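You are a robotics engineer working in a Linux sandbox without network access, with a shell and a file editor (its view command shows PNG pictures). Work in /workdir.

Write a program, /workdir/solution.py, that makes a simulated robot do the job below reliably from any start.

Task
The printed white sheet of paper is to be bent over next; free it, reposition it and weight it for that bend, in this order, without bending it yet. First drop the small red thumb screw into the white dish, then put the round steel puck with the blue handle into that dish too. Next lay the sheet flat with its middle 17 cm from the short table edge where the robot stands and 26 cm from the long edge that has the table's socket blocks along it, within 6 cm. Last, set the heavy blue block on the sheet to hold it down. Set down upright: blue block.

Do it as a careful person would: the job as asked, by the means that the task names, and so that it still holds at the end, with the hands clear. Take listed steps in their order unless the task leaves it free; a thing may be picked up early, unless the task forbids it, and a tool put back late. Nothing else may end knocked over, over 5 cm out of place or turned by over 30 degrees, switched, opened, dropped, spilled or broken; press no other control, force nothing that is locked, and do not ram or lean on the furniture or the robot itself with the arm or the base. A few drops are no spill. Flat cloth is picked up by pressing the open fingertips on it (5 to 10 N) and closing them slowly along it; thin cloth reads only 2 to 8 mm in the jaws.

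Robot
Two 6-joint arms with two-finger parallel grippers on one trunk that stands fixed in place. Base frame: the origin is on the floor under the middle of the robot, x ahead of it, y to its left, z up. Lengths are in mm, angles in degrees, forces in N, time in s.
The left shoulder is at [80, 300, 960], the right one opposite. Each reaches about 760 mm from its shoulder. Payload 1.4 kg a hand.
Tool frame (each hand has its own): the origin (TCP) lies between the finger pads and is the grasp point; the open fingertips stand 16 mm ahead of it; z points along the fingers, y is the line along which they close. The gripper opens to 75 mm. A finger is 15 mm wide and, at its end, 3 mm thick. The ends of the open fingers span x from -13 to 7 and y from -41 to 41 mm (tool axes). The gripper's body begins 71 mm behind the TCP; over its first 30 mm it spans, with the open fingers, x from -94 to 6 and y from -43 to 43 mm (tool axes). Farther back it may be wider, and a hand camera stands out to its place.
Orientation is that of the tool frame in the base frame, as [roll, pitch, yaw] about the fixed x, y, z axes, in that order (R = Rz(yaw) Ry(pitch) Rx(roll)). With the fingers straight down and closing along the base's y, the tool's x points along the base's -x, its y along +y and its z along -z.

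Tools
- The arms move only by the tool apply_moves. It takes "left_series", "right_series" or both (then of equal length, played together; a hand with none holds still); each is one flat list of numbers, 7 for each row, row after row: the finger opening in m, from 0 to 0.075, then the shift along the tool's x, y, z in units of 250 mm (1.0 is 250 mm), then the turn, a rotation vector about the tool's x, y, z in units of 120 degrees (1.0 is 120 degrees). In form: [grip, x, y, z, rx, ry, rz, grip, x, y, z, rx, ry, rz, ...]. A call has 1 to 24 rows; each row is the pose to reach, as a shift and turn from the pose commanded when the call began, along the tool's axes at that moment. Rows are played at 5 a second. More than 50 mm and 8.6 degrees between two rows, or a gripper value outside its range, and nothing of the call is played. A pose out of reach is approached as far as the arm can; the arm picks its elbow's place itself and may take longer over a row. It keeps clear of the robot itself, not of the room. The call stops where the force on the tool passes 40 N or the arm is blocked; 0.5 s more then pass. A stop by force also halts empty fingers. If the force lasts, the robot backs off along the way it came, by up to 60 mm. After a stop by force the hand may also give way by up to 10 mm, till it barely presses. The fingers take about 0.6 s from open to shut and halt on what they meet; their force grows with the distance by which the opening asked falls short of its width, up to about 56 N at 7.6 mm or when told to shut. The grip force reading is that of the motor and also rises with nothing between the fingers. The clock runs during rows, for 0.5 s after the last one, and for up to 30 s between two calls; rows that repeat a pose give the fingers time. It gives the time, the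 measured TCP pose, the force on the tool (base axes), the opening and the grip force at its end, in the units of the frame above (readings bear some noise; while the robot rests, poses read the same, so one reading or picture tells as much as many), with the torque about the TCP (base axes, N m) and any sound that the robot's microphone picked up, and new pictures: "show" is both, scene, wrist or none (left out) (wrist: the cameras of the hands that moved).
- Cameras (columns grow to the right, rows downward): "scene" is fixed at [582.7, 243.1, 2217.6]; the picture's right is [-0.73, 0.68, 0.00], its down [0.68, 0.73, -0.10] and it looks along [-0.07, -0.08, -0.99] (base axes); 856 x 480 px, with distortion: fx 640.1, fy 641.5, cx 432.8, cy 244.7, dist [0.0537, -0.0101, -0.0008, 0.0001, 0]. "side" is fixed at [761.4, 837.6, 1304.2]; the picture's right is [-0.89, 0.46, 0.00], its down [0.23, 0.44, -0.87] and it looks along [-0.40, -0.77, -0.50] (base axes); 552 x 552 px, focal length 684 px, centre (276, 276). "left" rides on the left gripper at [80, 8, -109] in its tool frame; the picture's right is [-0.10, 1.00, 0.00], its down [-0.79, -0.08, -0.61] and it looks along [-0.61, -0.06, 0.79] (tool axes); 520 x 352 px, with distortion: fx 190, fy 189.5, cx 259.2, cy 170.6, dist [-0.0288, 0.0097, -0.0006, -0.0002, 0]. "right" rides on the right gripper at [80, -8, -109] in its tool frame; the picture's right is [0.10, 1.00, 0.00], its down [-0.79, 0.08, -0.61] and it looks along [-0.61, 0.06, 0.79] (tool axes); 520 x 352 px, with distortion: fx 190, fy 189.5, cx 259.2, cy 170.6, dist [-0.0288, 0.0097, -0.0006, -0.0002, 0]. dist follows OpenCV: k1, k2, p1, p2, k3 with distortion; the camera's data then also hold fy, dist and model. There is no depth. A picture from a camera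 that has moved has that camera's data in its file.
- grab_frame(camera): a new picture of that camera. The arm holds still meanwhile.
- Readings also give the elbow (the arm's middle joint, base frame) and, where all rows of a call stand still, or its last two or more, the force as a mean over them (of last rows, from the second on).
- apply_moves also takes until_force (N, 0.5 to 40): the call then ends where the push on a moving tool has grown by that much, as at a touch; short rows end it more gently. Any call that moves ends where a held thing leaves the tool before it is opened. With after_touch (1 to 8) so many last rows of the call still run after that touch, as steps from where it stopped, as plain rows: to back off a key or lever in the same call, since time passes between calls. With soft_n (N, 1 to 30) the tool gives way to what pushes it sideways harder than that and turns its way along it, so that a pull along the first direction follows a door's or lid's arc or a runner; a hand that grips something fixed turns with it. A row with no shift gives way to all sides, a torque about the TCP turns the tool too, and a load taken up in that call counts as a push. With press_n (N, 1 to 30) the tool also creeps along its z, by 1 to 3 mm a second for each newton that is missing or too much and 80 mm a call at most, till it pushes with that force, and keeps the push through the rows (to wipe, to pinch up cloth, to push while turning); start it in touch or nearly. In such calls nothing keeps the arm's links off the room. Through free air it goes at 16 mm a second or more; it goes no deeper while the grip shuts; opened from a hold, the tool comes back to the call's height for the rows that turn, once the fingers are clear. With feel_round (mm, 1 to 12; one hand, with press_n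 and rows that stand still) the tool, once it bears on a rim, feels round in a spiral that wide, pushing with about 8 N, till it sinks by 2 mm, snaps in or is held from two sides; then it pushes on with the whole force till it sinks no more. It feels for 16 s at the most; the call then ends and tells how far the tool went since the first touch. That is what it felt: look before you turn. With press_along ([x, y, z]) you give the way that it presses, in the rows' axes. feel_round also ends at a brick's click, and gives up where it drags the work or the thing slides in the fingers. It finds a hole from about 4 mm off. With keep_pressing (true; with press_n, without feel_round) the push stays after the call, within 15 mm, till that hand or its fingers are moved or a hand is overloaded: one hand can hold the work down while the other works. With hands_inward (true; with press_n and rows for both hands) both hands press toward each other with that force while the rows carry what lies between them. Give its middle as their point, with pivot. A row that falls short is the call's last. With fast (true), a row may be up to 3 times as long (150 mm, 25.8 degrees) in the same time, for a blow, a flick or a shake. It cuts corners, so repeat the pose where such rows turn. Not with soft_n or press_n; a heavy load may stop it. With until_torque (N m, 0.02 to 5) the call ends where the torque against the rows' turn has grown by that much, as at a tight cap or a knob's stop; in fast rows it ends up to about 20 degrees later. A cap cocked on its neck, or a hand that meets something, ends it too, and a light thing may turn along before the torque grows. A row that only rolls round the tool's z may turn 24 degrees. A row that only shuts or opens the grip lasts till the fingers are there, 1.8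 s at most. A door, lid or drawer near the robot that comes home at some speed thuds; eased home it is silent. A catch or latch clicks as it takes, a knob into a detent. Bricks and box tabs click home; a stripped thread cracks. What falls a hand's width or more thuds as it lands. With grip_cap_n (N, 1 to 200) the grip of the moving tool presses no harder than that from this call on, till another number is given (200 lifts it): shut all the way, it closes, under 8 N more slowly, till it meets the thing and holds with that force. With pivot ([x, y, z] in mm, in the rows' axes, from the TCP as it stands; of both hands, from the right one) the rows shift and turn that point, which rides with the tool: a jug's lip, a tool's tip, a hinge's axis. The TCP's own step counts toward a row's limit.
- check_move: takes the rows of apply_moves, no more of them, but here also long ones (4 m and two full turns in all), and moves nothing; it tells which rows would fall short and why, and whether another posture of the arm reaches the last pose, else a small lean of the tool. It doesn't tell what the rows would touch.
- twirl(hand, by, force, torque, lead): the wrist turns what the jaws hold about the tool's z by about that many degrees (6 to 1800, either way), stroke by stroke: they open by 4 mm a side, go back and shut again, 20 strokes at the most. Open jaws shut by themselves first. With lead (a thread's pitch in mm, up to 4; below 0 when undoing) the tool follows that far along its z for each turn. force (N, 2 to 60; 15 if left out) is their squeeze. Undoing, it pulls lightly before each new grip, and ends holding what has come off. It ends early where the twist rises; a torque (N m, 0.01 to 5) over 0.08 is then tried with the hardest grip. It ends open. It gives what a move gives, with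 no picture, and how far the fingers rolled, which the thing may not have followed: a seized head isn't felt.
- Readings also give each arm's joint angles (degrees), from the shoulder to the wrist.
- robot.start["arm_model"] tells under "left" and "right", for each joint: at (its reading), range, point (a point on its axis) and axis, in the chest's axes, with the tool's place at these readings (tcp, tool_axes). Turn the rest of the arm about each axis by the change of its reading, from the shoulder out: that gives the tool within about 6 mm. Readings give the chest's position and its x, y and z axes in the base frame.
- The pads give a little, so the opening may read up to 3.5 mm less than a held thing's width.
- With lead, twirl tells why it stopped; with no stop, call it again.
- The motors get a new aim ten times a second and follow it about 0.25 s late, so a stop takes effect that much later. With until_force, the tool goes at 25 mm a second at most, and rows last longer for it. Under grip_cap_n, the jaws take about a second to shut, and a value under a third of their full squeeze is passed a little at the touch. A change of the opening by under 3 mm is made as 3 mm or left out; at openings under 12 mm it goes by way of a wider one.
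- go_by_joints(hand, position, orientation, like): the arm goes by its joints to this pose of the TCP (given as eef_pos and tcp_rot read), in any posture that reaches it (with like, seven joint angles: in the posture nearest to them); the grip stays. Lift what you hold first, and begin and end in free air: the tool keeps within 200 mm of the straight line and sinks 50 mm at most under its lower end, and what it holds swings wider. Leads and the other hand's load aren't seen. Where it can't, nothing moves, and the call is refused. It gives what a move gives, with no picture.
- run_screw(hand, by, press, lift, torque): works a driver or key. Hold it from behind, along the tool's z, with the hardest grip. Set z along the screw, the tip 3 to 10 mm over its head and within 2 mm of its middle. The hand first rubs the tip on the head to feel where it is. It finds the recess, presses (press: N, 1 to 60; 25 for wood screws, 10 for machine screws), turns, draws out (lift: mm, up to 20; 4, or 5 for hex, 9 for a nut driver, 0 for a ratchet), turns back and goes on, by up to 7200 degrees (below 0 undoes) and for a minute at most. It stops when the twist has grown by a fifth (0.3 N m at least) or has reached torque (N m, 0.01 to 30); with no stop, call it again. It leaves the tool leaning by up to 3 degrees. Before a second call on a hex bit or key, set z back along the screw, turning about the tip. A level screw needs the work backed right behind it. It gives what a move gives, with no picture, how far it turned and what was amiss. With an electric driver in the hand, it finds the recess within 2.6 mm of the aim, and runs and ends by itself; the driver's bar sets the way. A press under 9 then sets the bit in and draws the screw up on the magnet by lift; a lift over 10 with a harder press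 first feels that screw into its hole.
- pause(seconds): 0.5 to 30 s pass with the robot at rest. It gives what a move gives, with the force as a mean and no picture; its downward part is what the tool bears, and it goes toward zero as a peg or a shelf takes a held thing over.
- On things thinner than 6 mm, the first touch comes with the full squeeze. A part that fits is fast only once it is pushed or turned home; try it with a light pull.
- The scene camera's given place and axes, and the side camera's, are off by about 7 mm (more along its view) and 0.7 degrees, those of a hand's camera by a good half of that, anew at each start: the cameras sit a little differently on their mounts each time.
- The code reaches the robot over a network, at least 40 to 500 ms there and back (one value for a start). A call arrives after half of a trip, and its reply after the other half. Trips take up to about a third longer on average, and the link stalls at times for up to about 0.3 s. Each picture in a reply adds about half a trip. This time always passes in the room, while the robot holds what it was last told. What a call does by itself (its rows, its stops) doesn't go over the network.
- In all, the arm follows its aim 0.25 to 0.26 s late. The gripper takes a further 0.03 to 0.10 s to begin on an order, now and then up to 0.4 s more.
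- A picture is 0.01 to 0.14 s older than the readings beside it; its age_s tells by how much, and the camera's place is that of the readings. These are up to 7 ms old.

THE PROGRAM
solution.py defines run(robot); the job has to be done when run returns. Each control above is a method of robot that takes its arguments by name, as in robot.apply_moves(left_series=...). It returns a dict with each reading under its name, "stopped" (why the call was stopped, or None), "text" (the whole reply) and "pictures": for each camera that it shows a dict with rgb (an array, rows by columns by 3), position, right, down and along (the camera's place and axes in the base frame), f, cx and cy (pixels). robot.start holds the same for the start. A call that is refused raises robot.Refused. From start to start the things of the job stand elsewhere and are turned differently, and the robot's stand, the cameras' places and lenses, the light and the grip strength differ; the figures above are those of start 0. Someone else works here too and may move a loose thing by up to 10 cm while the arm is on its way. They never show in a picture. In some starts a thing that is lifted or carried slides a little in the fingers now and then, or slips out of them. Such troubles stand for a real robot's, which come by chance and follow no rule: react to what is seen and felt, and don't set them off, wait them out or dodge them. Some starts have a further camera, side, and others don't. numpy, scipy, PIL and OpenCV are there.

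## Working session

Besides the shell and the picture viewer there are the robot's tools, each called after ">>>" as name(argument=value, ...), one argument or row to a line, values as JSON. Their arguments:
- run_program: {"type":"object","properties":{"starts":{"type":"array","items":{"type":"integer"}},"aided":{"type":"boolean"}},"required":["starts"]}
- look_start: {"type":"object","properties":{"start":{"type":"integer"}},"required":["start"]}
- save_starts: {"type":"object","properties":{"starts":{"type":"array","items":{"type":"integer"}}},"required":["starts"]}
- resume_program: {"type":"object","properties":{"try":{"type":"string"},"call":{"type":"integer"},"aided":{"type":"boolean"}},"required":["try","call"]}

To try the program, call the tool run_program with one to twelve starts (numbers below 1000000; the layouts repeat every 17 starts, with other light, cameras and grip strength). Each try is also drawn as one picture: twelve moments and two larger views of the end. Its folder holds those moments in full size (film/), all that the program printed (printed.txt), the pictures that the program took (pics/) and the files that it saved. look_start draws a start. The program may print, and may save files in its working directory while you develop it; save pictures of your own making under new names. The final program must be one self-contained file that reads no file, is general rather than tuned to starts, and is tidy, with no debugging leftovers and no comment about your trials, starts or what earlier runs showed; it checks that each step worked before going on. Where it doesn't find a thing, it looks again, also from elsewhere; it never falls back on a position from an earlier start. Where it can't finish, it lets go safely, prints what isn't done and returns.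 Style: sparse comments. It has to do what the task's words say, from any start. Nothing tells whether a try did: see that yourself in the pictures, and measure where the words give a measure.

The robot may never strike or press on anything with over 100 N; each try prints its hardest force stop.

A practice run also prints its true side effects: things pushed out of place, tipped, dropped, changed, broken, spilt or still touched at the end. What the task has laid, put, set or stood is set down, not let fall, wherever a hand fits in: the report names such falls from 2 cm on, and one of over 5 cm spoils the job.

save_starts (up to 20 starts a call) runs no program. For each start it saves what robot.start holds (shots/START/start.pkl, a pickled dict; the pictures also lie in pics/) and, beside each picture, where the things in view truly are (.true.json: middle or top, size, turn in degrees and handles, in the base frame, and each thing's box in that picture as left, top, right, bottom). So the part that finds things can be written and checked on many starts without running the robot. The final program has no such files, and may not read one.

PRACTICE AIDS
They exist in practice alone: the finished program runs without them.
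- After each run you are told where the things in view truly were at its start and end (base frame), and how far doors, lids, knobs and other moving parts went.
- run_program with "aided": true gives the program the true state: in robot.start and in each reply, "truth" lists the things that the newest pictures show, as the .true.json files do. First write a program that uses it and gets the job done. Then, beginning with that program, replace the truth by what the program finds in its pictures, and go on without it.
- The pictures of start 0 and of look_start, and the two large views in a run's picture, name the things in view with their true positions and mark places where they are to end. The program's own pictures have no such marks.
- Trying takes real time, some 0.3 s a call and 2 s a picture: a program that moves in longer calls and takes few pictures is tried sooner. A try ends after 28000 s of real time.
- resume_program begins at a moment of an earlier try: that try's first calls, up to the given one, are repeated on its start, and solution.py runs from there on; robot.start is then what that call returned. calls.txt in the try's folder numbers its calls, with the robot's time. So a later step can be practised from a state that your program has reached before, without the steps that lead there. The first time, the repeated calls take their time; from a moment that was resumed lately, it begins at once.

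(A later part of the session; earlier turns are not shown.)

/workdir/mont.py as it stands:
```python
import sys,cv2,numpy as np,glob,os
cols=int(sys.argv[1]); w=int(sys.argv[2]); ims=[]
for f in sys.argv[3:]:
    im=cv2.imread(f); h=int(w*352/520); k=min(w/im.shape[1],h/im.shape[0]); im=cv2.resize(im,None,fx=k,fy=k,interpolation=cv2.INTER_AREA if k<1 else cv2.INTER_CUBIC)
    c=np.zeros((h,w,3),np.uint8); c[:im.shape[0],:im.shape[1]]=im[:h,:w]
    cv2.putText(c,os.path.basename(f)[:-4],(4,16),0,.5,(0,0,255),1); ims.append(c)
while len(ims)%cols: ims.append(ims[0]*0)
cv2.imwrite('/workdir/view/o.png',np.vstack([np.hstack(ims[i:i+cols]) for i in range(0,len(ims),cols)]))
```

>>> run_program(
  starts=[59,61,62,63,64,65,66,67,68,69,70,71],
  aided=true,
)

```text
start 59: the program ran to its end; ended at 239 s after 140 calls; force stops 0; side effects: none; picture: runs/021_start59/film.png
truly, at the start (base frame, mm): thumb screw middle [523.0, -36.0, 814.0], turned 7.0 degrees; porcelain dish middle [457.0, 314.0, 826.0], turned -59.0 degrees; polishing puck middle [646.0, 76.0, 825.0], turned -61.0 degrees; data sheet middle [550.0, 0.0, 800.0], its own corners [[478.0, -167.0, 800.0], [684.0, -123.0, 800.0], [622.0, 167.0, 800.0], [416.0, 123.0, 800.0]], 100% lying open; riser block middle [619.0, 357.0, 827.0], turned -151.0 degrees
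truly, at the end (base frame, mm): thumb screw middle [476.0, 318.0, 818.0], turned 50.0 degrees; porcelain dish middle [460.0, 314.0, 826.0], turned -59.0 degrees; polishing puck middle [447.0, 312.0, 834.0], turned -42.0 degrees; data sheet middle [556.0, -195.0, 800.0], its own corners [[486.0, -363.0, 800.0], [691.0, -318.0, 800.0], [627.0, -28.0, 800.0], [422.0, -73.0, 800.0]], 100% lying open; riser block middle [554.0, -196.0, 828.0], turned 102.0 degrees
truly, parts that move: first detector console clear button slides from 0 (shut) to 3 (open) mm: -0 at the start, -0 to -0 on the way, -0 at the end; first detector console store button slides from 0 (shut) to 3 (open) mm: -0 at the start, -0 to -0 on the way, -0 at the end; first detector console power switch turns from -7 (shut) to 7 (open) degrees: -7 at the start, -7 to -7 on the way, -7 at the end; first detector console bias knob turns from 0 (shut) to 165 (open) degrees: 0 at the start, 0 to 0 on the way, 0 at the end; first detector console lamp knob turns from 0 (shut) to 220 (open) degrees: 0 at the start, 0 to 0 on the way, 0 at the end; first detector console sensor knob turns from 0 (shut) to 165 (open) degrees: 0 at the start, 0 to 0 on the way, 0 at the end
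The job is done.

start 61: the program ran to its end; ended at 372 s after 216 calls; force stops 0; side effects: dye dish was pushed out of place; picture: runs/021_start61/film.png
truly, at the start (base frame, mm): thumb screw middle [479.0, -109.0, 814.0], turned 104.0 degrees; porcelain dish middle [440.0, 204.0, 826.0], turned 78.0 degrees; polishing puck middle [642.0, -124.0, 825.0], turned 122.0 degrees; data sheet middle [550.0, -50.0, 800.0], its own corners [[478.0, -217.0, 800.0], [684.0, -173.0, 800.0], [622.0, 117.0, 800.0], [416.0, 73.0, 800.0]], 100% lying open; riser block middle [601.0, 199.0, 827.0], turned 76.0 degrees
truly, at the end (base frame, mm): thumb screw middle [387.0, 212.0, 818.0], turned 19.0 degrees; porcelain dish middle [395.0, 200.0, 826.0], turned 145.0 degrees; polishing puck middle [513.0, 146.0, 817.0], turned 56.0 degrees; data sheet middle [551.0, -49.0, 800.0], its own corners [[480.0, -217.0, 800.0], [685.0, -172.0, 800.0], [622.0, 118.0, 800.0], [417.0, 74.0, 800.0]], 100% lying open; riser block middle [601.0, 199.0, 827.0], turned 76.0 degrees
truly, parts that move: first detector console clear button slides from 0 (shut) to 3 (open) mm: -0 at the start, -0 to -0 on the way, -0 at the end; first detector console store button slides from 0 (shut) to 3 (open) mm: -0 at the start, -0 to -0 on the way, -0 at the end; first detector console power switch turns from -7 (shut) to 7 (open) degrees: -7 at the start, -7 to -7 on the way, -7 at the end; first detector console bias knob turns from 0 (shut) to 165 (open) degrees: 0 at the start, 0 to 0 on the way, 0 at the end; first detector console sensor knob turns from 0 (shut) to 165 (open) degrees: 0 at the start, 0 to 0 on the way, 0 at the end; first detector console lamp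 knob turns from 0 (shut) to 220 (open) degrees: 0 at the start, 0 to 0 on the way, 0 at the end
Trouble: stopped in row 8 (left hand): the held thing left the tool; the commanded pose is now the measured one
Trouble: the puck is not in the fingers
Trouble: the left arm came to the end of its reach
Trouble: the dish was not found
Trouble: the dish was not found
Trouble: the dish was not found
Trouble: the dish was not found
Trouble: the dish was not found
Not done: put the puck into the dish; lay the sheet in its place; set the block upright on the sheet

start 62: the program ran to its end; ended at 401 s after 198 calls; force stops 0; side effects: none; picture: runs/021_start62/film.png
truly, at the start (base frame, mm): thumb screw middle [532.0, -21.0, 814.0], turned 150.0 degrees; porcelain dish middle [567.0, 338.0, 826.0], turned -175.0 degrees; polishing puck middle [576.0, -131.0, 825.0], turned 28.0 degrees; data sheet middle [600.0, 0.0, 800.0], its own corners [[528.0, -167.0, 800.0], [734.0, -123.0, 800.0], [672.0, 167.0, 800.0], [466.0, 123.0, 800.0]], 100% lying open; riser block middle [669.0, 287.0, 827.0], turned -95.0 degrees
truly, at the end (base frame, mm): thumb screw middle [583.0, 344.0, 818.0], turned -175.0 degrees; porcelain dish middle [567.0, 338.0, 826.0], turned -175.0 degrees; polishing puck middle [554.0, 337.0, 836.0], turned 81.0 degrees; data sheet middle [601.0, -192.0, 800.0], its own corners [[534.0, -361.0, 800.0], [738.0, -311.0, 800.0], [668.0, -23.0, 800.0], [464.0, -72.0, 800.0]], 100% lying open; riser block middle [602.0, -194.0, 828.0], turned -167.0 degrees
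truly, parts that move: first detector console power switch turns from -7 (shut) to 7 (open) degrees: -7 at the start, -7 to -7 on the way, -7 at the end; first detector console store button slides from 0 (shut) to 3 (open) mm: -0 at the start, -0 to -0 on the way, -0 at the end; first detector console clear button slides from 0 (shut) to 3 (open) mm: -0 at the start, -0 to -0 on the way, -0 at the end; first detector console bias knob turns from 0 (shut) to 165 (open) degrees: 0 at the start, 0 to 0 on the way, 0 at the end; first detector console sensor knob turns from 0 (shut) to 165 (open) degrees: 0 at the start, 0 to 0 on the way, 0 at the end; first detector console lamp knob turns from 0 (shut) to 220 (open) degrees: 0 at the start, 0 to 0 on the way, 0 at the end
Trouble: stopped in row 5 (left hand): the held thing left the tool; the commanded pose is now the measured one
The job is done.

start 63: the program ran to its end; ended at 225 s after 139 calls; force stops 0; side effects: none; picture: runs/021_start63/film.png
truly, at the start (base frame, mm): thumb screw middle [436.0, 4.0, 814.0], turned 35.0 degrees; porcelain dish middle [505.0, 337.0, 826.0], turned 6.0 degrees; polishing puck middle [577.0, -8.0, 825.0], turned -67.0 degrees; data sheet middle [550.0, 0.0, 800.0], its own corners [[478.0, -167.0, 800.0], [684.0, -123.0, 800.0], [622.0, 167.0, 800.0], [416.0, 123.0, 800.0]], 100% lying open; riser block middle [497.0, 205.0, 827.0], turned -20.0 degrees
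truly, at the end (base frame, mm): thumb screw middle [523.0, 339.0, 818.0], turned 82.0 degrees; porcelain dish middle [506.0, 337.0, 826.0], turned 6.0 degrees; polishing puck middle [494.0, 336.0, 836.0], turned -31.0 degrees; data sheet middle [550.0, -188.0, 800.0], its own corners [[475.0, -354.0, 800.0], [681.0, -314.0, 800.0], [626.0, -23.0, 800.0], [419.0, -62.0, 800.0]], 100% lying open; riser block middle [549.0, -186.0, 828.0], turned -78.0 degrees
truly, parts that move: first detector console clear button slides from 0 (shut) to 3 (open) mm: -0 at the start, -0 to -0 on the way, -0 at the end; first detector console store button slides from 0 (shut) to 3 (open) mm: -0 at the start, -0 to -0 on the way, -0 at the end; first detector console power switch turns from -7 (shut) to 7 (open) degrees: -7 at the start, -7 to -7 on the way, -7 at the end; first detector console lamp knob turns from 0 (shut) to 220 (open) degrees: 0 at the start, 0 to 0 on the way, 0 at the end; first detector console bias knob turns from 0 (shut) to 165 (open) degrees: 0 at the start, 0 to 0 on the way, 0 at the end; first detector console sensor knob turns from 0 (shut) to 165 (open) degrees: 0 at the start, 0 to 0 on the way, 0 at the end
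Trouble: the block is not seen where it was
Trouble: stopped in row 14 (left hand): the held thing left the tool; the commanded pose is now the measured one
The job is done.

start 64: the program ran to its end; ended at 300 s after 174 calls; force stops 0; side effects: none; picture: runs/021_start64/film.png
truly, at the start (base frame, mm): thumb screw middle [607.0, 30.0, 814.0], turned -173.0 degrees; porcelain dish middle [436.0, 236.0, 826.0], turned -172.0 degrees; polishing puck middle [593.0, -103.0, 825.0], turned -147.0 degrees; data sheet middle [550.0, 0.0, 800.0], its own corners [[478.0, -167.0, 800.0], [684.0, -123.0, 800.0], [622.0, 167.0, 800.0], [416.0, 123.0, 800.0]], 100% lying open; riser block middle [584.0, 250.0, 827.0], turned -70.0 degrees
truly, at the end (base frame, mm): thumb screw middle [458.0, 235.0, 818.0], turned -166.0 degrees; porcelain dish middle [441.0, 235.0, 826.0], turned -171.0 degrees; polishing puck middle [427.0, 236.0, 834.0], turned -104.0 degrees; data sheet middle [555.0, -187.0, 800.0], its own corners [[478.0, -351.0, 800.0], [685.0, -314.0, 800.0], [632.0, -22.0, 800.0], [426.0, -59.0, 800.0]], 100% lying open; riser block middle [556.0, -184.0, 828.0], turned -167.0 degrees
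truly, parts that move: first detector console power switch turns from -7 (shut) to 7 (open) degrees: -7 at the start, -7 to -7 on the way, -7 at the end; first detector console store button slides from 0 (shut) to 3 (open) mm: -0 at the start, -0 to -0 on the way, -0 at the end; first detector console clear button slides from 0 (shut) to 3 (open) mm: -0 at the start, -0 to -0 on the way, -0 at the end; first detector console lamp knob turns from 0 (shut) to 220 (open) degrees: 0 at the start, 0 to 0 on the way, 0 at the end; first detector console bias knob turns from 0 (shut) to 165 (open) degrees: 0 at the start, 0 to 0 on the way, 0 at the end; first detector console sensor knob turns from 0 (shut) to 165 (open) degrees: 0 at the start, 0 to 0 on the way, 0 at the end
The job is done.

start 65: the program ran to its end; ended at 241 s after 138 calls; force stops 0; side effects: none; picture: runs/021_start65/film.png
truly, at the start (base frame, mm): thumb screw middle [523.0, 104.0, 814.0], turned -172.0 degrees; porcelain dish middle [451.0, 286.0, 826.0], turned 173.0 degrees; polishing puck middle [596.0, 18.0, 825.0], turned 40.0 degrees; data sheet middle [550.0, 0.0, 800.0], its own corners [[478.0, -167.0, 800.0], [684.0, -123.0, 800.0], [622.0, 167.0, 800.0], [416.0, 123.0, 800.0]], 100% lying open; riser block middle [552.0, 341.0, 827.0], turned -104.0 degrees
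truly, at the end (base frame, mm): thumb screw middle [469.0, 286.0, 818.0], turned -159.0 degrees; porcelain dish middle [452.0, 286.0, 826.0], turned 173.0 degrees; polishing puck middle [439.0, 288.0, 836.0], turned 70.0 degrees; data sheet middle [550.0, -186.0, 800.0], its own corners [[483.0, -354.0, 800.0], [687.0, -306.0, 800.0], [618.0, -17.0, 800.0], [414.0, -66.0, 800.0]], 100% lying open; riser block middle [550.0, -185.0, 828.0], turned -168.0 degrees
truly, parts that move: first detector console power switch turns from -7 (shut) to 7 (open) degrees: -7 at the start, -7 to -7 on the way, -7 at the end; first detector console store button slides from 0 (shut) to 3 (open) mm: -0 at the start, -0 to -0 on the way, -0 at the end; first detector console lamp knob turns from 0 (shut) to 220 (open) degrees: 0 at the start, 0 to 0 on the way, 0 at the end; first detector console clear button slides from 0 (shut) to 3 (open) mm: -0 at the start, -0 to -0 on the way, -0 at the end; first detector console bias knob turns from 0 (shut) to 165 (open) degrees: 0 at the start, 0 to 0 on the way, 0 at the end; first detector console sensor knob turns from 0 (shut) to 165 (open) degrees: 0 at the start, 0 to 0 on the way, 0 at the end
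The job is done.

start 66: the program ran to its end; ended at 235 s after 138 calls; force stops 0; side effects: none; picture: runs/021_start66/film.png
truly, at the start (base frame, mm): thumb screw middle [566.0, 83.0, 814.0], turned -133.0 degrees; porcelain dish middle [466.0, 339.0, 826.0], turned -179.0 degrees; polishing puck middle [528.0, 147.0, 825.0], turned -124.0 degrees; data sheet middle [550.0, 0.0, 800.0], its own corners [[478.0, -167.0, 800.0], [684.0, -123.0, 800.0], [622.0, 167.0, 801.0], [416.0, 123.0, 800.0]], 100% lying open; riser block middle [637.0, 226.0, 827.0], turned -150.0 degrees
truly, at the end (base frame, mm): thumb screw middle [483.0, 342.0, 818.0], turned -90.0 degrees; porcelain dish middle [466.0, 339.0, 826.0], turned -178.0 degrees; polishing puck middle [453.0, 338.0, 836.0], turned -101.0 degrees; data sheet middle [555.0, -191.0, 800.0], its own corners [[484.0, -359.0, 800.0], [689.0, -314.0, 800.0], [626.0, -24.0, 800.0], [420.0, -68.0, 800.0]], 100% lying open; riser block middle [551.0, -189.0, 828.0], turned -168.0 degrees
truly, parts that move: first detector console clear button slides from 0 (shut) to 3 (open) mm: -0 at the start, -0 to -0 on the way, -0 at the end; first detector console power switch turns from -7 (shut) to 7 (open) degrees: -7 at the start, -7 to -7 on the way, -7 at the end; first detector console store button slides from 0 (shut) to 3 (open) mm: -0 at the start, -0 to -0 on the way, -0 at the end; first detector console lamp knob turns from 0 (shut) to 220 (open) degrees: 0 at the start, 0 to 0 on the way, 0 at the end; first detector console bias knob turns from 0 (shut) to 165 (open) degrees: 0 at the start, 0 to 0 on the way, 0 at the end; first detector console sensor knob turns from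 0 (shut) to 165 (open) degrees: 0 at the start, 0 to 0 on the way, 0 at the end
The job is done.

start 67: the program ran to its end; ended at 618 s after 321 calls; force stops 0; side effects: none; picture: runs/021_start67/film.png
truly, at the start (base frame, mm): thumb screw middle [542.0, 95.0, 814.0], turned 149.0 degrees; porcelain dish middle [522.0, 242.0, 826.0], turned -171.0 degrees; polishing puck middle [661.0, 3.0, 825.0], turned 99.0 degrees; data sheet middle [550.0, 0.0, 800.0], its own corners [[478.0, -167.0, 800.0], [684.0, -123.0, 800.0], [622.0, 167.0, 801.0], [416.0, 123.0, 800.0]], 100% lying open; riser block middle [670.0, 297.0, 827.0], turned 91.0 degrees
truly, at the end (base frame, mm): thumb screw middle [537.0, 243.0, 818.0], turned 163.0 degrees; porcelain dish middle [520.0, 242.0, 826.0], turned -171.0 degrees; polishing puck middle [507.0, 243.0, 834.0], turned 114.0 degrees; data sheet middle [555.0, -191.0, 800.0], its own corners [[486.0, -360.0, 800.0], [690.0, -313.0, 800.0], [624.0, -23.0, 800.0], [419.0, -70.0, 800.0]], 100% lying open; riser block middle [581.0, 333.0, 827.0], turned 95.0 degrees
truly, parts that move: first detector console clear button slides from 0 (shut) to 3 (open) mm: -0 at the start, -0 to -0 on the way, -0 at the end; first detector console power switch turns from -7 (shut) to 7 (open) degrees: -7 at the start, -7 to -7 on the way, -7 at the end; first detector console store button slides from 0 (shut) to 3 (open) mm: -0 at the start, -0 to -0 on the way, -0 at the end; first detector console lamp knob turns from 0 (shut) to 220 (open) degrees: 0 at the start, 0 to 0 on the way, 0 at the end; first detector console bias knob turns from 0 (shut) to 165 (open) degrees: 0 at the start, 0 to 0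 on the way, 0 at the end; first detector console sensor knob turns from 0 (shut) to 165 (open) degrees: 0 at the start, 0 to 0 on the way, 0 at the end
Trouble: the block is not seen where it was
Trouble: the left arm came to the end of its reach
Trouble: the left arm came to the end of its reach
Trouble: stopped in row 5 (left hand): the held thing left the tool; the commanded pose is now the measured one
Trouble: the left arm came to the end of its reach
Trouble: the left arm came to the end of its reach
Trouble: the left arm came to the end of its reach
Trouble: stopped in row 5 (left hand): the held thing left the tool; the commanded pose is now the measured one
Not done: set the block upright on the sheet

start 68: the program ran to its end; ended at 283 s after 147 calls; force stops 0; side effects: none; picture: runs/021_start68/film.png
truly, at the start (base frame, mm): thumb screw middle [463.0, 78.0, 814.0], turned 105.0 degrees; porcelain dish middle [439.0, 344.0, 826.0], turned 111.0 degrees; polishing puck middle [645.0, 142.0, 825.0], turned -9.0 degrees; data sheet middle [550.0, 50.0, 800.0], its own corners [[478.0, -117.0, 800.0], [684.0, -73.0, 800.0], [622.0, 217.0, 800.0], [416.0, 173.0, 800.0]], 100% lying open; riser block middle [635.0, 388.0, 827.0], turned -130.0 degrees
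truly, at the end (base frame, mm): thumb screw middle [462.0, 348.0, 818.0], turned 143.0 degrees; porcelain dish middle [446.0, 345.0, 826.0], turned 113.0 degrees; polishing puck middle [433.0, 343.0, 836.0], turned 15.0 degrees; data sheet middle [552.0, -141.0, 800.0], its own corners [[484.0, -310.0, 800.0], [688.0, -262.0, 800.0], [620.0, 27.0, 800.0], [416.0, -21.0, 800.0]], 100% lying open; riser block middle [550.0, -138.0, 828.0], turned 108.0 degrees
truly, parts that move: first detector console power switch turns from -7 (shut) to 7 (open) degrees: -7 at the start, -7 to -7 on the way, -7 at the end; first detector console store button slides from 0 (shut) to 3 (open) mm: -0 at the start, -0 to -0 on the way, -0 at the end; first detector console clear button slides from 0 (shut) to 3 (open) mm: -0 at the start, -0 to -0 on the way, -0 at the end; first detector console lamp knob turns from 0 (shut) to 220 (open) degrees: 0 at the start, 0 to 0 on the way, 0 at the end; first detector console bias knob turns from 0 (shut) to 165 (open) degrees: 0 at the start, 0 to 0 on the way, 0 at the end; first detector console sensor knob turns from 0 (shut) to 165 (open) degrees: 0 at the start, 0 to 0 on the way, 0 at the end
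The job is done.

start 69: the program ran to its end; ended at 232 s after 136 calls; force stops 0; side effects: none; picture: runs/021_start69/film.png
truly, at the start (base frame, mm): thumb screw middle [489.0, 77.0, 814.0], turned 8.0 degrees; porcelain dish middle [430.0, 302.0, 826.0], turned -140.0 degrees; polishing puck middle [567.0, 132.0, 825.0], turned -113.0 degrees; data sheet middle [550.0, 0.0, 800.0], its own corners [[478.0, -167.0, 800.0], [684.0, -123.0, 800.0], [622.0, 167.0, 801.0], [416.0, 123.0, 800.0]], 100% lying open; riser block middle [557.0, 285.0, 827.0], turned 169.0 degrees
truly, at the end (base frame, mm): thumb screw middle [447.0, 304.0, 818.0], turned 34.0 degrees; porcelain dish middle [430.0, 302.0, 826.0], turned -140.0 degrees; polishing puck middle [416.0, 304.0, 834.0], turned -92.0 degrees; data sheet middle [564.0, -193.0, 800.0], its own corners [[476.0, -352.0, 800.0], [685.0, -329.0, 800.0], [652.0, -34.0, 800.0], [443.0, -57.0, 800.0]], 100% lying open; riser block middle [564.0, -192.0, 827.0], turned 101.0 degrees
truly, parts that move: first detector console power switch turns from -7 (shut) to 7 (open) degrees: -7 at the start, -7 to -7 on the way, -7 at the end; first detector console store button slides from 0 (shut) to 3 (open) mm: -0 at the start, -0 to -0 on the way, -0 at the end; first detector console clear button slides from 0 (shut) to 3 (open) mm: -0 at the start, -0 to -0 on the way, -0 at the end; first detector console lamp knob turns from 0 (shut) to 220 (open) degrees: 0 at the start, 0 to 0 on the way, 0 at the end; first detector console bias knob turns from 0 (shut) to 165 (open) degrees: 0 at the start, 0 to 0 on the way, 0 at the end; first detector console sensor knob turns from 0 (shut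) to 165 (open) degrees: 0 at the start, 0 to 0 on the way, 0 at the end
The job is done.

start 70: the program ran to its end; ended at 238 s after 147 calls; force stops 0; side effects: none; picture: runs/021_start70/film.png
truly, at the start (base frame, mm): thumb screw middle [619.0, 55.0, 814.0], turned -113.0 degrees; porcelain dish middle [434.0, 310.0, 826.0], turned -83.0 degrees; polishing puck middle [548.0, -17.0, 825.0], turned 107.0 degrees; data sheet middle [550.0, 0.0, 800.0], its own corners [[478.0, -167.0, 800.0], [684.0, -123.0, 800.0], [622.0, 167.0, 800.0], [416.0, 123.0, 800.0]], 100% lying open; riser block middle [627.0, 351.0, 827.0], turned 159.0 degrees
truly, at the end (base frame, mm): thumb screw middle [459.0, 311.0, 818.0], turned -92.0 degrees; porcelain dish middle [442.0, 310.0, 826.0], turned -83.0 degrees; polishing puck middle [428.0, 311.0, 834.0], turned 140.0 degrees; data sheet middle [548.0, -187.0, 800.0], its own corners [[475.0, -353.0, 800.0], [681.0, -311.0, 800.0], [621.0, -20.0, 800.0], [415.0, -63.0, 800.0]], 100% lying open; riser block middle [544.0, -184.0, 828.0], turned 102.0 degrees
truly, parts that move: first detector console power switch turns from -7 (shut) to 7 (open) degrees: -7 at the start, -7 to -7 on the way, -7 at the end; first detector console store button slides from 0 (shut) to 3 (open) mm: -0 at the start, -0 to -0 on the way, -0 at the end; first detector console lamp knob turns from 0 (shut) to 220 (open) degrees: 0 at the start, 0 to 0 on the way, 0 at the end; first detector console clear button slides from 0 (shut) to 3 (open) mm: -0 at the start, -0 to -0 on the way, -0 at the end; first detector console bias knob turns from 0 (shut) to 165 (open) degrees: 0 at the start, 0 to 0 on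 the way, 0 at the end; first detector console sensor knob turns from 0 (shut) to 165 (open) degrees: 0 at the start, 0 to 0 on the way, 0 at the end
Trouble: the block is not seen where it was
The job is done.

start 71: the program ran to its end; ended at 299 s after 159 calls; force stops 0; side effects: none; picture: runs/021_start71/film.png
truly, at the start (base frame, mm): thumb screw middle [527.0, 130.0, 814.0], turned -163.0 degrees; porcelain dish middle [425.0, 219.0, 826.0], turned -86.0 degrees; polishing puck middle [492.0, -61.0, 825.0], turned 49.0 degrees; data sheet middle [550.0, 0.0, 800.0], its own corners [[478.0, -167.0, 800.0], [684.0, -123.0, 800.0], [622.0, 167.0, 801.0], [416.0, 123.0, 800.0]], 100% lying open; riser block middle [581.0, 303.0, 827.0], turned 166.0 degrees
truly, at the end (base frame, mm): thumb screw middle [401.0, 228.0, 818.0], turned 179.0 degrees; porcelain dish middle [417.0, 225.0, 826.0], turned -90.0 degrees; polishing puck middle [431.0, 217.0, 834.0], turned 72.0 degrees; data sheet middle [551.0, -201.0, 800.0], its own corners [[484.0, -370.0, 800.0], [688.0, -320.0, 800.0], [618.0, -31.0, 800.0], [414.0, -81.0, 800.0]], 100% lying open; riser block middle [548.0, -200.0, 828.0], turned 102.0 degrees
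truly, parts that move: first detector console clear button slides from 0 (shut) to 3 (open) mm: -0 at the start, -0 to -0 on the way, -0 at the end; first detector console power switch turns from -7 (shut) to 7 (open) degrees: -7 at the start, -7 to -7 on the way, -7 at the end; first detector console store button slides from 0 (shut) to 3 (open) mm: -0 at the start, -0 to -0 on the way, -0 at the end; first detector console lamp knob turns from 0 (shut) to 220 (open) degrees: 0 at the start, 0 to 0 on the way, 0 at the end; first detector console bias knob turns from 0 (shut) to 165 (open) degrees: 0 at the start, 0 to 0 on the way, 0 at the end; first detector console sensor knob turns from 0 (shut) to 165 (open) degrees: 0 at the start, 0 to 0 on the way, 0 at the end
Trouble: stopped in row 8 (right hand): the held thing left the tool; the commanded pose is now the measured one
The job is done.
```

```bash
cd /workdir && cat lg.sh; grep -n "TROUBLE\|PICK\|SCENE" runs/021_start61/log.txt | head -40
```

```text
sed 's/ \["\(left\|right\) joints allow[^"]*"\]//' /workdir/runs/$1/log.txt
13:7 SCENE p3 452
19:PICK screw left -44.31094017495155 34 2.6999999999999997
58:38 SCENE p10 452
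64:PICK puck right 16.870037752117142 34 2.6999999999999997
98:65 SCENE p16 451
104:PICK puck left -35.50950164277076 24 0.3
126:TROUBLE stopped in row 8 (left hand): the held thing left the tool; the commanded pose is now the measured one
131:84 SCENE p22 452
137:PICK puck left -70.8302191454108 26 95.03444656858998
155:TROUBLE the puck is not in the fingers
160:100 SCENE p28 457
180:TROUBLE the left arm came to the end of its reach
182:112 SCENE p33 456
216:TROUBLE the dish was not found
218:133 SCENE p43 456
252:TROUBLE the dish was not found
254:154 SCENE p53 456
288:TROUBLE the dish was not found
290:175 SCENE p63 456
324:TROUBLE the dish was not found
326:196 SCENE p73 456
360:TROUBLE the dish was not found
```

View /workdir/runs/021_start61/film.png

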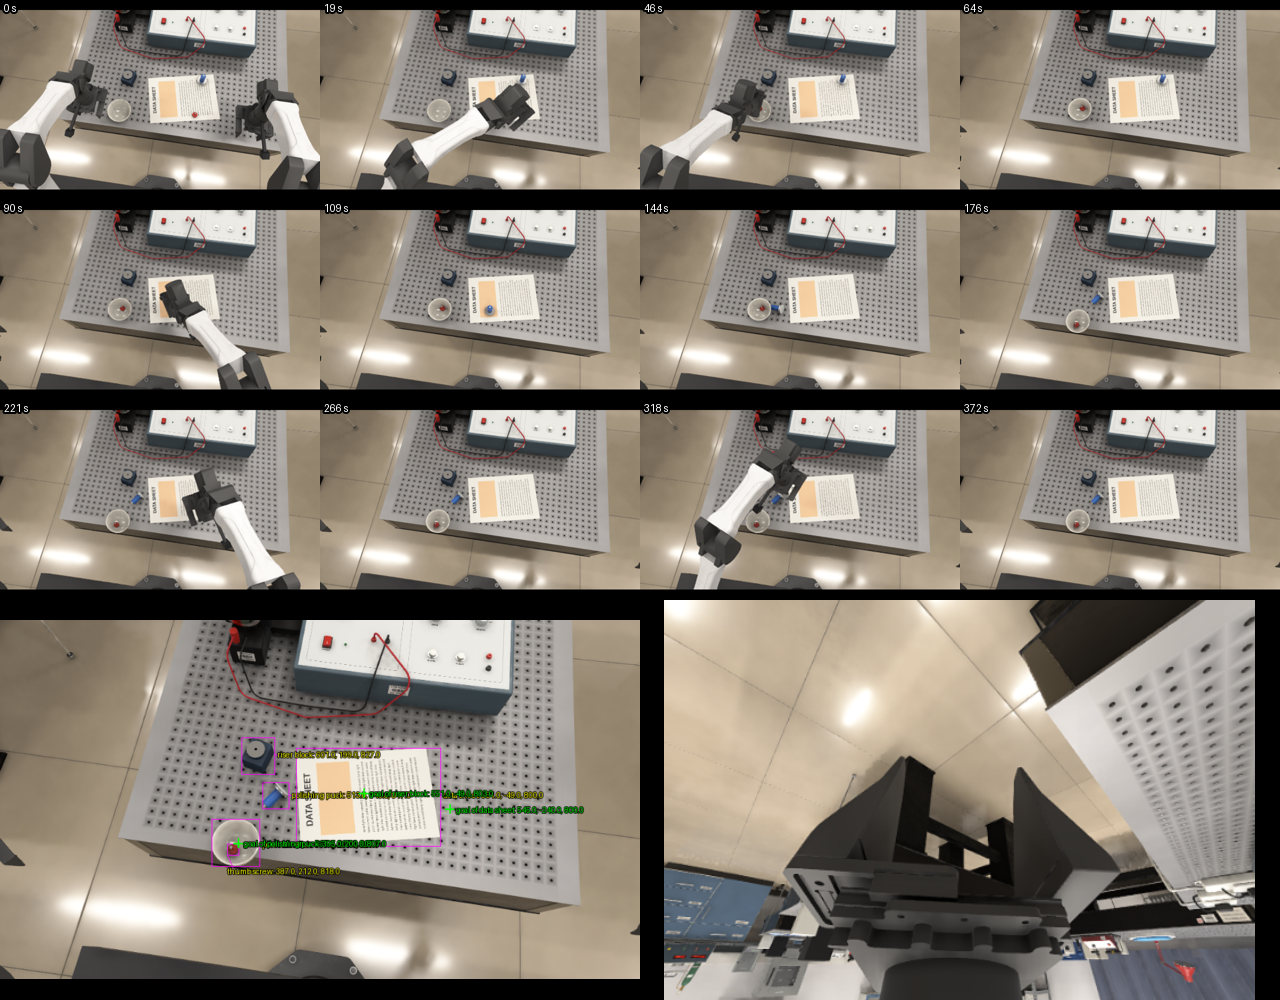

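```bash
cd /workdir && sed -n 98,185p runs/021_start61/log.txt | cut -c1-210; cat pm.py
```

```text
65 SCENE p16 451
   92.067505 sheet [551.5 -50.4 800.] yaw 12 err [1.5 -0.4] z 0 tilt None
   [62.3 14.5] dish [444.5 202.7 851.] err [-0.5 -0.3] z [800. 852.] tilt 0
   screw [461.3 201.6 809.5] IN err [0.3 0.6] z [804. 832.] tilt 0
   puck [481.1 -0.3 830.5] mis 0.5 err [0.1 -0.3] z [800. 850.] tilt 0
   block [601.8 199.6 822.] yaw 77 mis 0.7 err [0.8 0.6] z [800. 855.] tilt 0 76.0
PICK puck left -35.50950164277076 24 0.3
66 l t117 dp [171.8 -543.1 -13.9] pos [452.8 12.3 931.8] lag [1.9 0.4 9.7] 0.6 tilt 23.9 Fz -3.3 g 74.9 el 64
67 look p17 (73, 150) OK err [-1.1 -10.1 5.4 0.1 -4.6 0.3] innov [-0.3 0.7 -1. 0.4 -0.1 0.2] m 96
   puck [480.6 -0.3 830.5] mis 0.3 err [-0.4 -0.3] z [800. 850.] tilt 0
   rise 92 miss [21. 6. -5.] plan -36 24 1
68 l t119 dp [2.9 4.7 -45.8] pos [456.2 15.1 890.4] lag [2.6 -2.3 15.1] 0.8 tilt 24.5 Fz 1.3 g 50.0 el 72
   p18 steer (44, 56) [-1.6 -1.2 0.] [0.4 -0.4 0.6] fill 0.84 vis 1.00
   rise 50 miss [4.4 3.6 4.6] plan -36 24 1
70 l t121 dp [11.8 -4. -34.] pos [465.9 9.9 854.3] lag [1.6 -2. 12.6] 0.7 tilt 23.8 Fz 0.7 g 50.0 el 72
   p19 steer (61, 77) [-0.3 1. -0.8] [0.8 -0.4 1.3] fill 0.74 vis 1.00
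   rise 22 miss [-1.7 -0.6 -1.6] plan -36 24 1
72 l t123 dp [6.5 -5.4 -12.8] pos [471.5 6.7 841.] lag [0.3 -0.4 11.7] 0.5 tilt 23.5 Fz 0.1 g 50.0 el 70
   p20 steer (76, 92) [-0.7 0.7 -1.5] [0.9 -0.4 1.6] fill 0.65 vis 1.00
   rise 7 miss [-2.2 -0.8 -0.1] plan -36 24 1
74 l t125 dp [4. -3.8 -6.] pos [474.6 4.3 834.2] lag [-0.8 0.8 10.9] 0.4 tilt 23.7 Fz 1.5 g 50.0 el 70
   rise 0 miss [-1.8 -0.3 -0.1] plan -36 24 1
75 l t128 dp [0. 0. 0.] pos [476.9 2.4 834.9] lag [2.4 -1.9 0.6] 0.4 tilt 24.3 Fz 0.8 g 21.1 el 70
76 l t129 dp [6.3 -4.7 11.1] pos [478.9 1.3 836.5] lag [-1.9 1.7 -9.1] 1.3 tilt 24.8 Fz -2.1 g 21.1 el 69
77 l t131 dp [-2. 1.1 26.5] pos [476.8 3. 851.6] lag [-2. 2.3 -20.1] 2.1 tilt 23.5 Fz -2.2 g 21.1 el 66
78 l t132 dp [0.1 -0.6 11.3] pos [477.9 1.2 863.3] lag [-1. 1. -19.8] 2.2 tilt 24.2 Fz -2.7 g 21.1 el 65
   CARRY puck 0 [28 28 28 28 28 28 32 53 73 94 94 94 94 94 94 94 94]
79 l t136 dp [-61.8 209.2 65.6] pos [451.8 104.7 919.1] lag [33.7 -107.6 -30.4] 11.0 tilt 26.2 Fz 0.3 g 0.0 el 88 stopped in row 8 (left hand): the held thing left the tool; the commanded pose is now the measur
TROUBLE stopped in row 8 (left hand): the held thing left the tool; the commanded pose is now the measured one
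   AT RELEASE puck [457. 102.4 884.4] err [-12. -36.6] z [781. 853.] tilt 105
81 l t138 dp [0. 0. 0.] pos [451.6 104.5 919.3] lag [-0.1 -0.2 0.1] 0.0 tilt 26.2 Fz -0.5 g 16.0 el 88
82 l t140 dp [-8. 3.7 72.9] pos [443.4 108.3 985.2] lag [-0.2 -0.3 -6.6] 0.8 tilt 25.4 Fz -1.5 g 16.0 el 76
83 l t144 dp [-164.7 452.3 -45.2] pos [268.4 576.2 942.9] lag [0. -3.2 5.6] 0.3 tilt 16.4 Fz -1.9 g 16.0 el 97
84 SCENE p22 452
   90.96689 sheet [550.8 -47.5 800.] yaw 12 err [-0.2 1.5] z 0 tilt None
   [61.1 14.5] dish [444.1 204.5 851.] err [-0.9 0.5] z [800. 852.] tilt 0
   screw [460.8 202.9 809.5] IN err [-0.2 0.9] z [804. 832.] tilt 0
   puck [465.9 145.7 830.5] mis 2.3 err [-3.1 6.7] z [781. 853.] tilt 105
   block [601.7 199.6 822.] yaw 78 mis 0.7 err [0.7 0.6] z [800. 855.] tilt 0 76.0
PICK puck left -70.8302191454108 26 95.03444656858998
85 l t153 dp [182.7 -383.9 -15.5] pos [462.1 182.5 930.4] lag [-0.9 2.4 8.9] 0.6 tilt 22.4 Fz 0.5 g 75.0 el 81
86 look p23 (56, 129) OK err [1. -3.4 4.1 1.8 -4.8 0.] innov [0.2 0.8 -0.1 0.3 -0.4 0.3] m 96
   rise 92 miss [14.9 -9. -2.9] plan -71 26 95
87 l t155 dp [-6.5 -8.9 -45.4] pos [458.4 171.9 887.5] lag [1.7 -0.2 12.1] 0.7 tilt 26.0 Fz 0.9 g 50.1 el 88
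   p24 steer (34, 87) [0. 0. 0.] [0. 0. -0.] fill 0.09 vis 0.50
   rise 50 miss [4. -1.6 0.8] plan -71 26 95
89 l t158 dp [2.1 -10.6 -30.5] pos [463.6 158.8 864.1] lag [4.7 -2.3 18.9] 2.0 tilt 27.5 Fz 3.6 g 50.1 el 91
   p25 steer (35, 70) [0.6 1. 0.7] [0. 0. 0.] fill 0.00 vis 0.50
   rise 22 miss [5.9 -3.1 5.7] plan -71 26 95
91 l t160 dp [-1.2 -5.5 -22.8] pos [464.6 155.4 839.4] lag [6.3 -0.9 16.6] 2.3 tilt 26.4 Fz 3.7 g 50.1 el 92
   p26 steer (12, 78) [0. 0. 0.] [0. 0. 0.] fill 0.00 vis 0.50 MOVED to [488.0, 139.0, 817.0]
   rise 7 miss [-1.7 -2. -2.1] plan -71 26 95
93 l t161 dp [-0.5 -4.5 -4.4] pos [466.8 154.1 835.5] lag [8.9 2.4 17.] 2.2 tilt 25.5 Fz 1.6 g 50.1 el 91
   rise 0 miss [-1.7 -3.6 1.3] plan -71 26 95
94 l t162 dp [-2.7 -3.1 -0.5] pos [464.5 150.1 833.3] lag [9.3 1.7 15.2] 2.4 tilt 25.5 Fz 2.3 g 50.1 el 91
   rise 0 miss [0.1 -0.1 -1.9] plan -71 26 95
95 l t166 dp [0. 0. 0.] pos [460.5 149.4 833.] lag [-4. -0.7 -0.1] 1.6 tilt 25.5 Fz 2.7 g 0.0 el 92
TROUBLE the puck is not in the fingers
   AT RELEASE puck [462. 144.3 800.] err [-51. -1.7] z [784. 850.] tilt 105
97 l t168 dp [0. 0. 0.] pos [459.5 149.5 830.9] lag [-5. -0.6 -2.1] 1.2 tilt 25.4 Fz 0.7 g 16.0 el 92
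98 l t170 dp [-2.6 8.2 73.1] pos [449.3 156.5 890.5] lag [-12.4 -2.1 -14.9] 1.2 tilt 24.0 Fz -1.4 g 16.0 el 84
99 l t176 dp [-170.6 404.1 49.5] pos [269.9 573.9 948.6] lag [2.7 -3. 6.6] 0.5 tilt 20.2 Fz -1.8 g 16.0 el 101
100 SCENE p28 457
   90.86326 sheet [550.8 -47.5 800.] yaw 12 err [-0.2 1.5] z 0 tilt None
   [15. 14.8] dish NONE [395.0, 200.0, 826.0]
   screw [388.1 212.7 805.5] mis 0.5 err [1.1 0.7] z [804. 832.] tilt 0
   puck [508.3 150.8 815.5] yaw 139 LYING mis 0.4 err [-4.7 4.8] z [784. 850.] tilt 105
   block [601.7 199.6 822.] yaw 78 mis 0.7 err [0.7 0.6] z [800. 855.] tilt 0 76.0
101 l t183 dp [130.8 -354.8 -3.] pos [410.2 204.8 944.4] lag [1.7 -0.2 7.7] 0.5 tilt 12.4 Fz -2.7 g 75.0 el 87
102 look p29 (100, 141) OK err [0.8 -2.8 3.1 1.4 -4.6 -0.1] innov [0.2 1.1 0.3 -0.1 -0.3 0.2] m 96
   [19.7 19.5] dish NONE [395.0, 200.0, 826.0]
103 l t185 dp [8.9 58.9 0.4] pos [418.6 266.7 944.6] lag [1.4 -1. 7.4] 0.3 tilt 11.8 Fz -0.5 g 75.0 el 86
104 look p30 (90, 136) OK err [0.3 -1.7 2.9 2. -4.4 -0.5] innov [-0.1 -1.7 -0. -0.1 -0. -0.3] m 96
   [18.4 17.6] dish NONE [395.0, 200.0, 826.0]
105 l t187 dp [8. -179.1 0.5] pos [426.3 80.9 947.3] lag [1.4 1.7 9.6] 0.4 tilt 12.3 Fz -2.8 g 75.0 el 62
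106 look p31 (89, 139) OK err [-0.2 -8.6 2.3 0.4 -4.7 -0.2] innov [-0.3 0.9 -0.8 0.3 0.2 0.3] m 96
   [18.1 16.4] dish NONE [395.0, 200.0, 826.0]
107 l t190 dp [103.7 183.8 -1.5] pos [530.7 270.4 946.1] lag [2.7 -1.1 10.7] 0.7 tilt 12.3 Fz -2.5 g 75.0 el 25
108 look p32 (126, 183) OK err [-13.5 -0.8 -3.7 2.2 -3.3 -0.6] innov [-13. 0.2 -5.9 -0.2 0.8 -0.4] m 96
   [19.1 15.1] dish NONE [395.0, 200.0, 826.0]
109 l t192 dp [-26.4 -157.9 4.9] pos [518. 270.8 940.1] lag [3.8 4.1 5.8] 1.1 tilt 11.5 Fz 0.8 g 75.0 el 25 ['left hand out of reach, approached as far as the arm can: row 1 (row 1: joint 4 at its end (1 is at 
110 l t193 dp [-27.9 1.8 0.] pos [493. 273.5 932.2] lag [3.8 5.1 -2.9] 0.6 tilt 10.8 Fz 3.3 g 75.0 el 52
TROUBLE the left arm came to the end of its reach
111 l t196 dp [-214.3 287. 7.8] pos [264.1 571. 945.6] lag [-4.6 -3.1 3.] 0.6 tilt 15.6 Fz -2.2 g 75.0 el 96
112 SCENE p33 456
   90.88543 sheet [550.8 -47.5 800.] yaw 12 err [-0.2 1.5] z 0 tilt None
   [15. 14.7] dish NONE [395.0, 200.0, 826.0]
   screw [388. 212.7 805.5] mis 0.5 err [1. 0.7] z [804. 832.] tilt 0
import sys,glob,os,subprocess
# pm.py cols width run:p1,p2 ...
fs=[]
for a in sys.argv[3:]:
    run,ps=a.split(':'); files=[f for f in sorted(glob.glob(f'/workdir/runs/{run}/pics/*.png')) if not os.path.basename(f).startswith('000')]
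    fs+=[files[int(p)-1] for p in ps.split(',')]
subprocess.run(['python3','/workdir/mont.py',*sys.argv[1:3],*fs])
```

```bash
cd /workdir && python3 pm.py 2 640 021_start61:23,24,25,26; python3 - <<'E'
import glob,os,cv2
fs=[f for f in sorted(glob.glob('/workdir/runs/021_start61/pics/*.png')) if not os.path.basename(f).startswith('000')]
print(fs[21])
import pickle,numpy as np
im=cv2.imread(fs[21]); print(im.shape)
cv2.imwrite('/workdir/view/s.png',cv2.resize(im,None,fx=1.5,fy=1.5))
E
```

```text
/workdir/runs/021_start61/pics/105_scene.png
(480, 856, 3)
```

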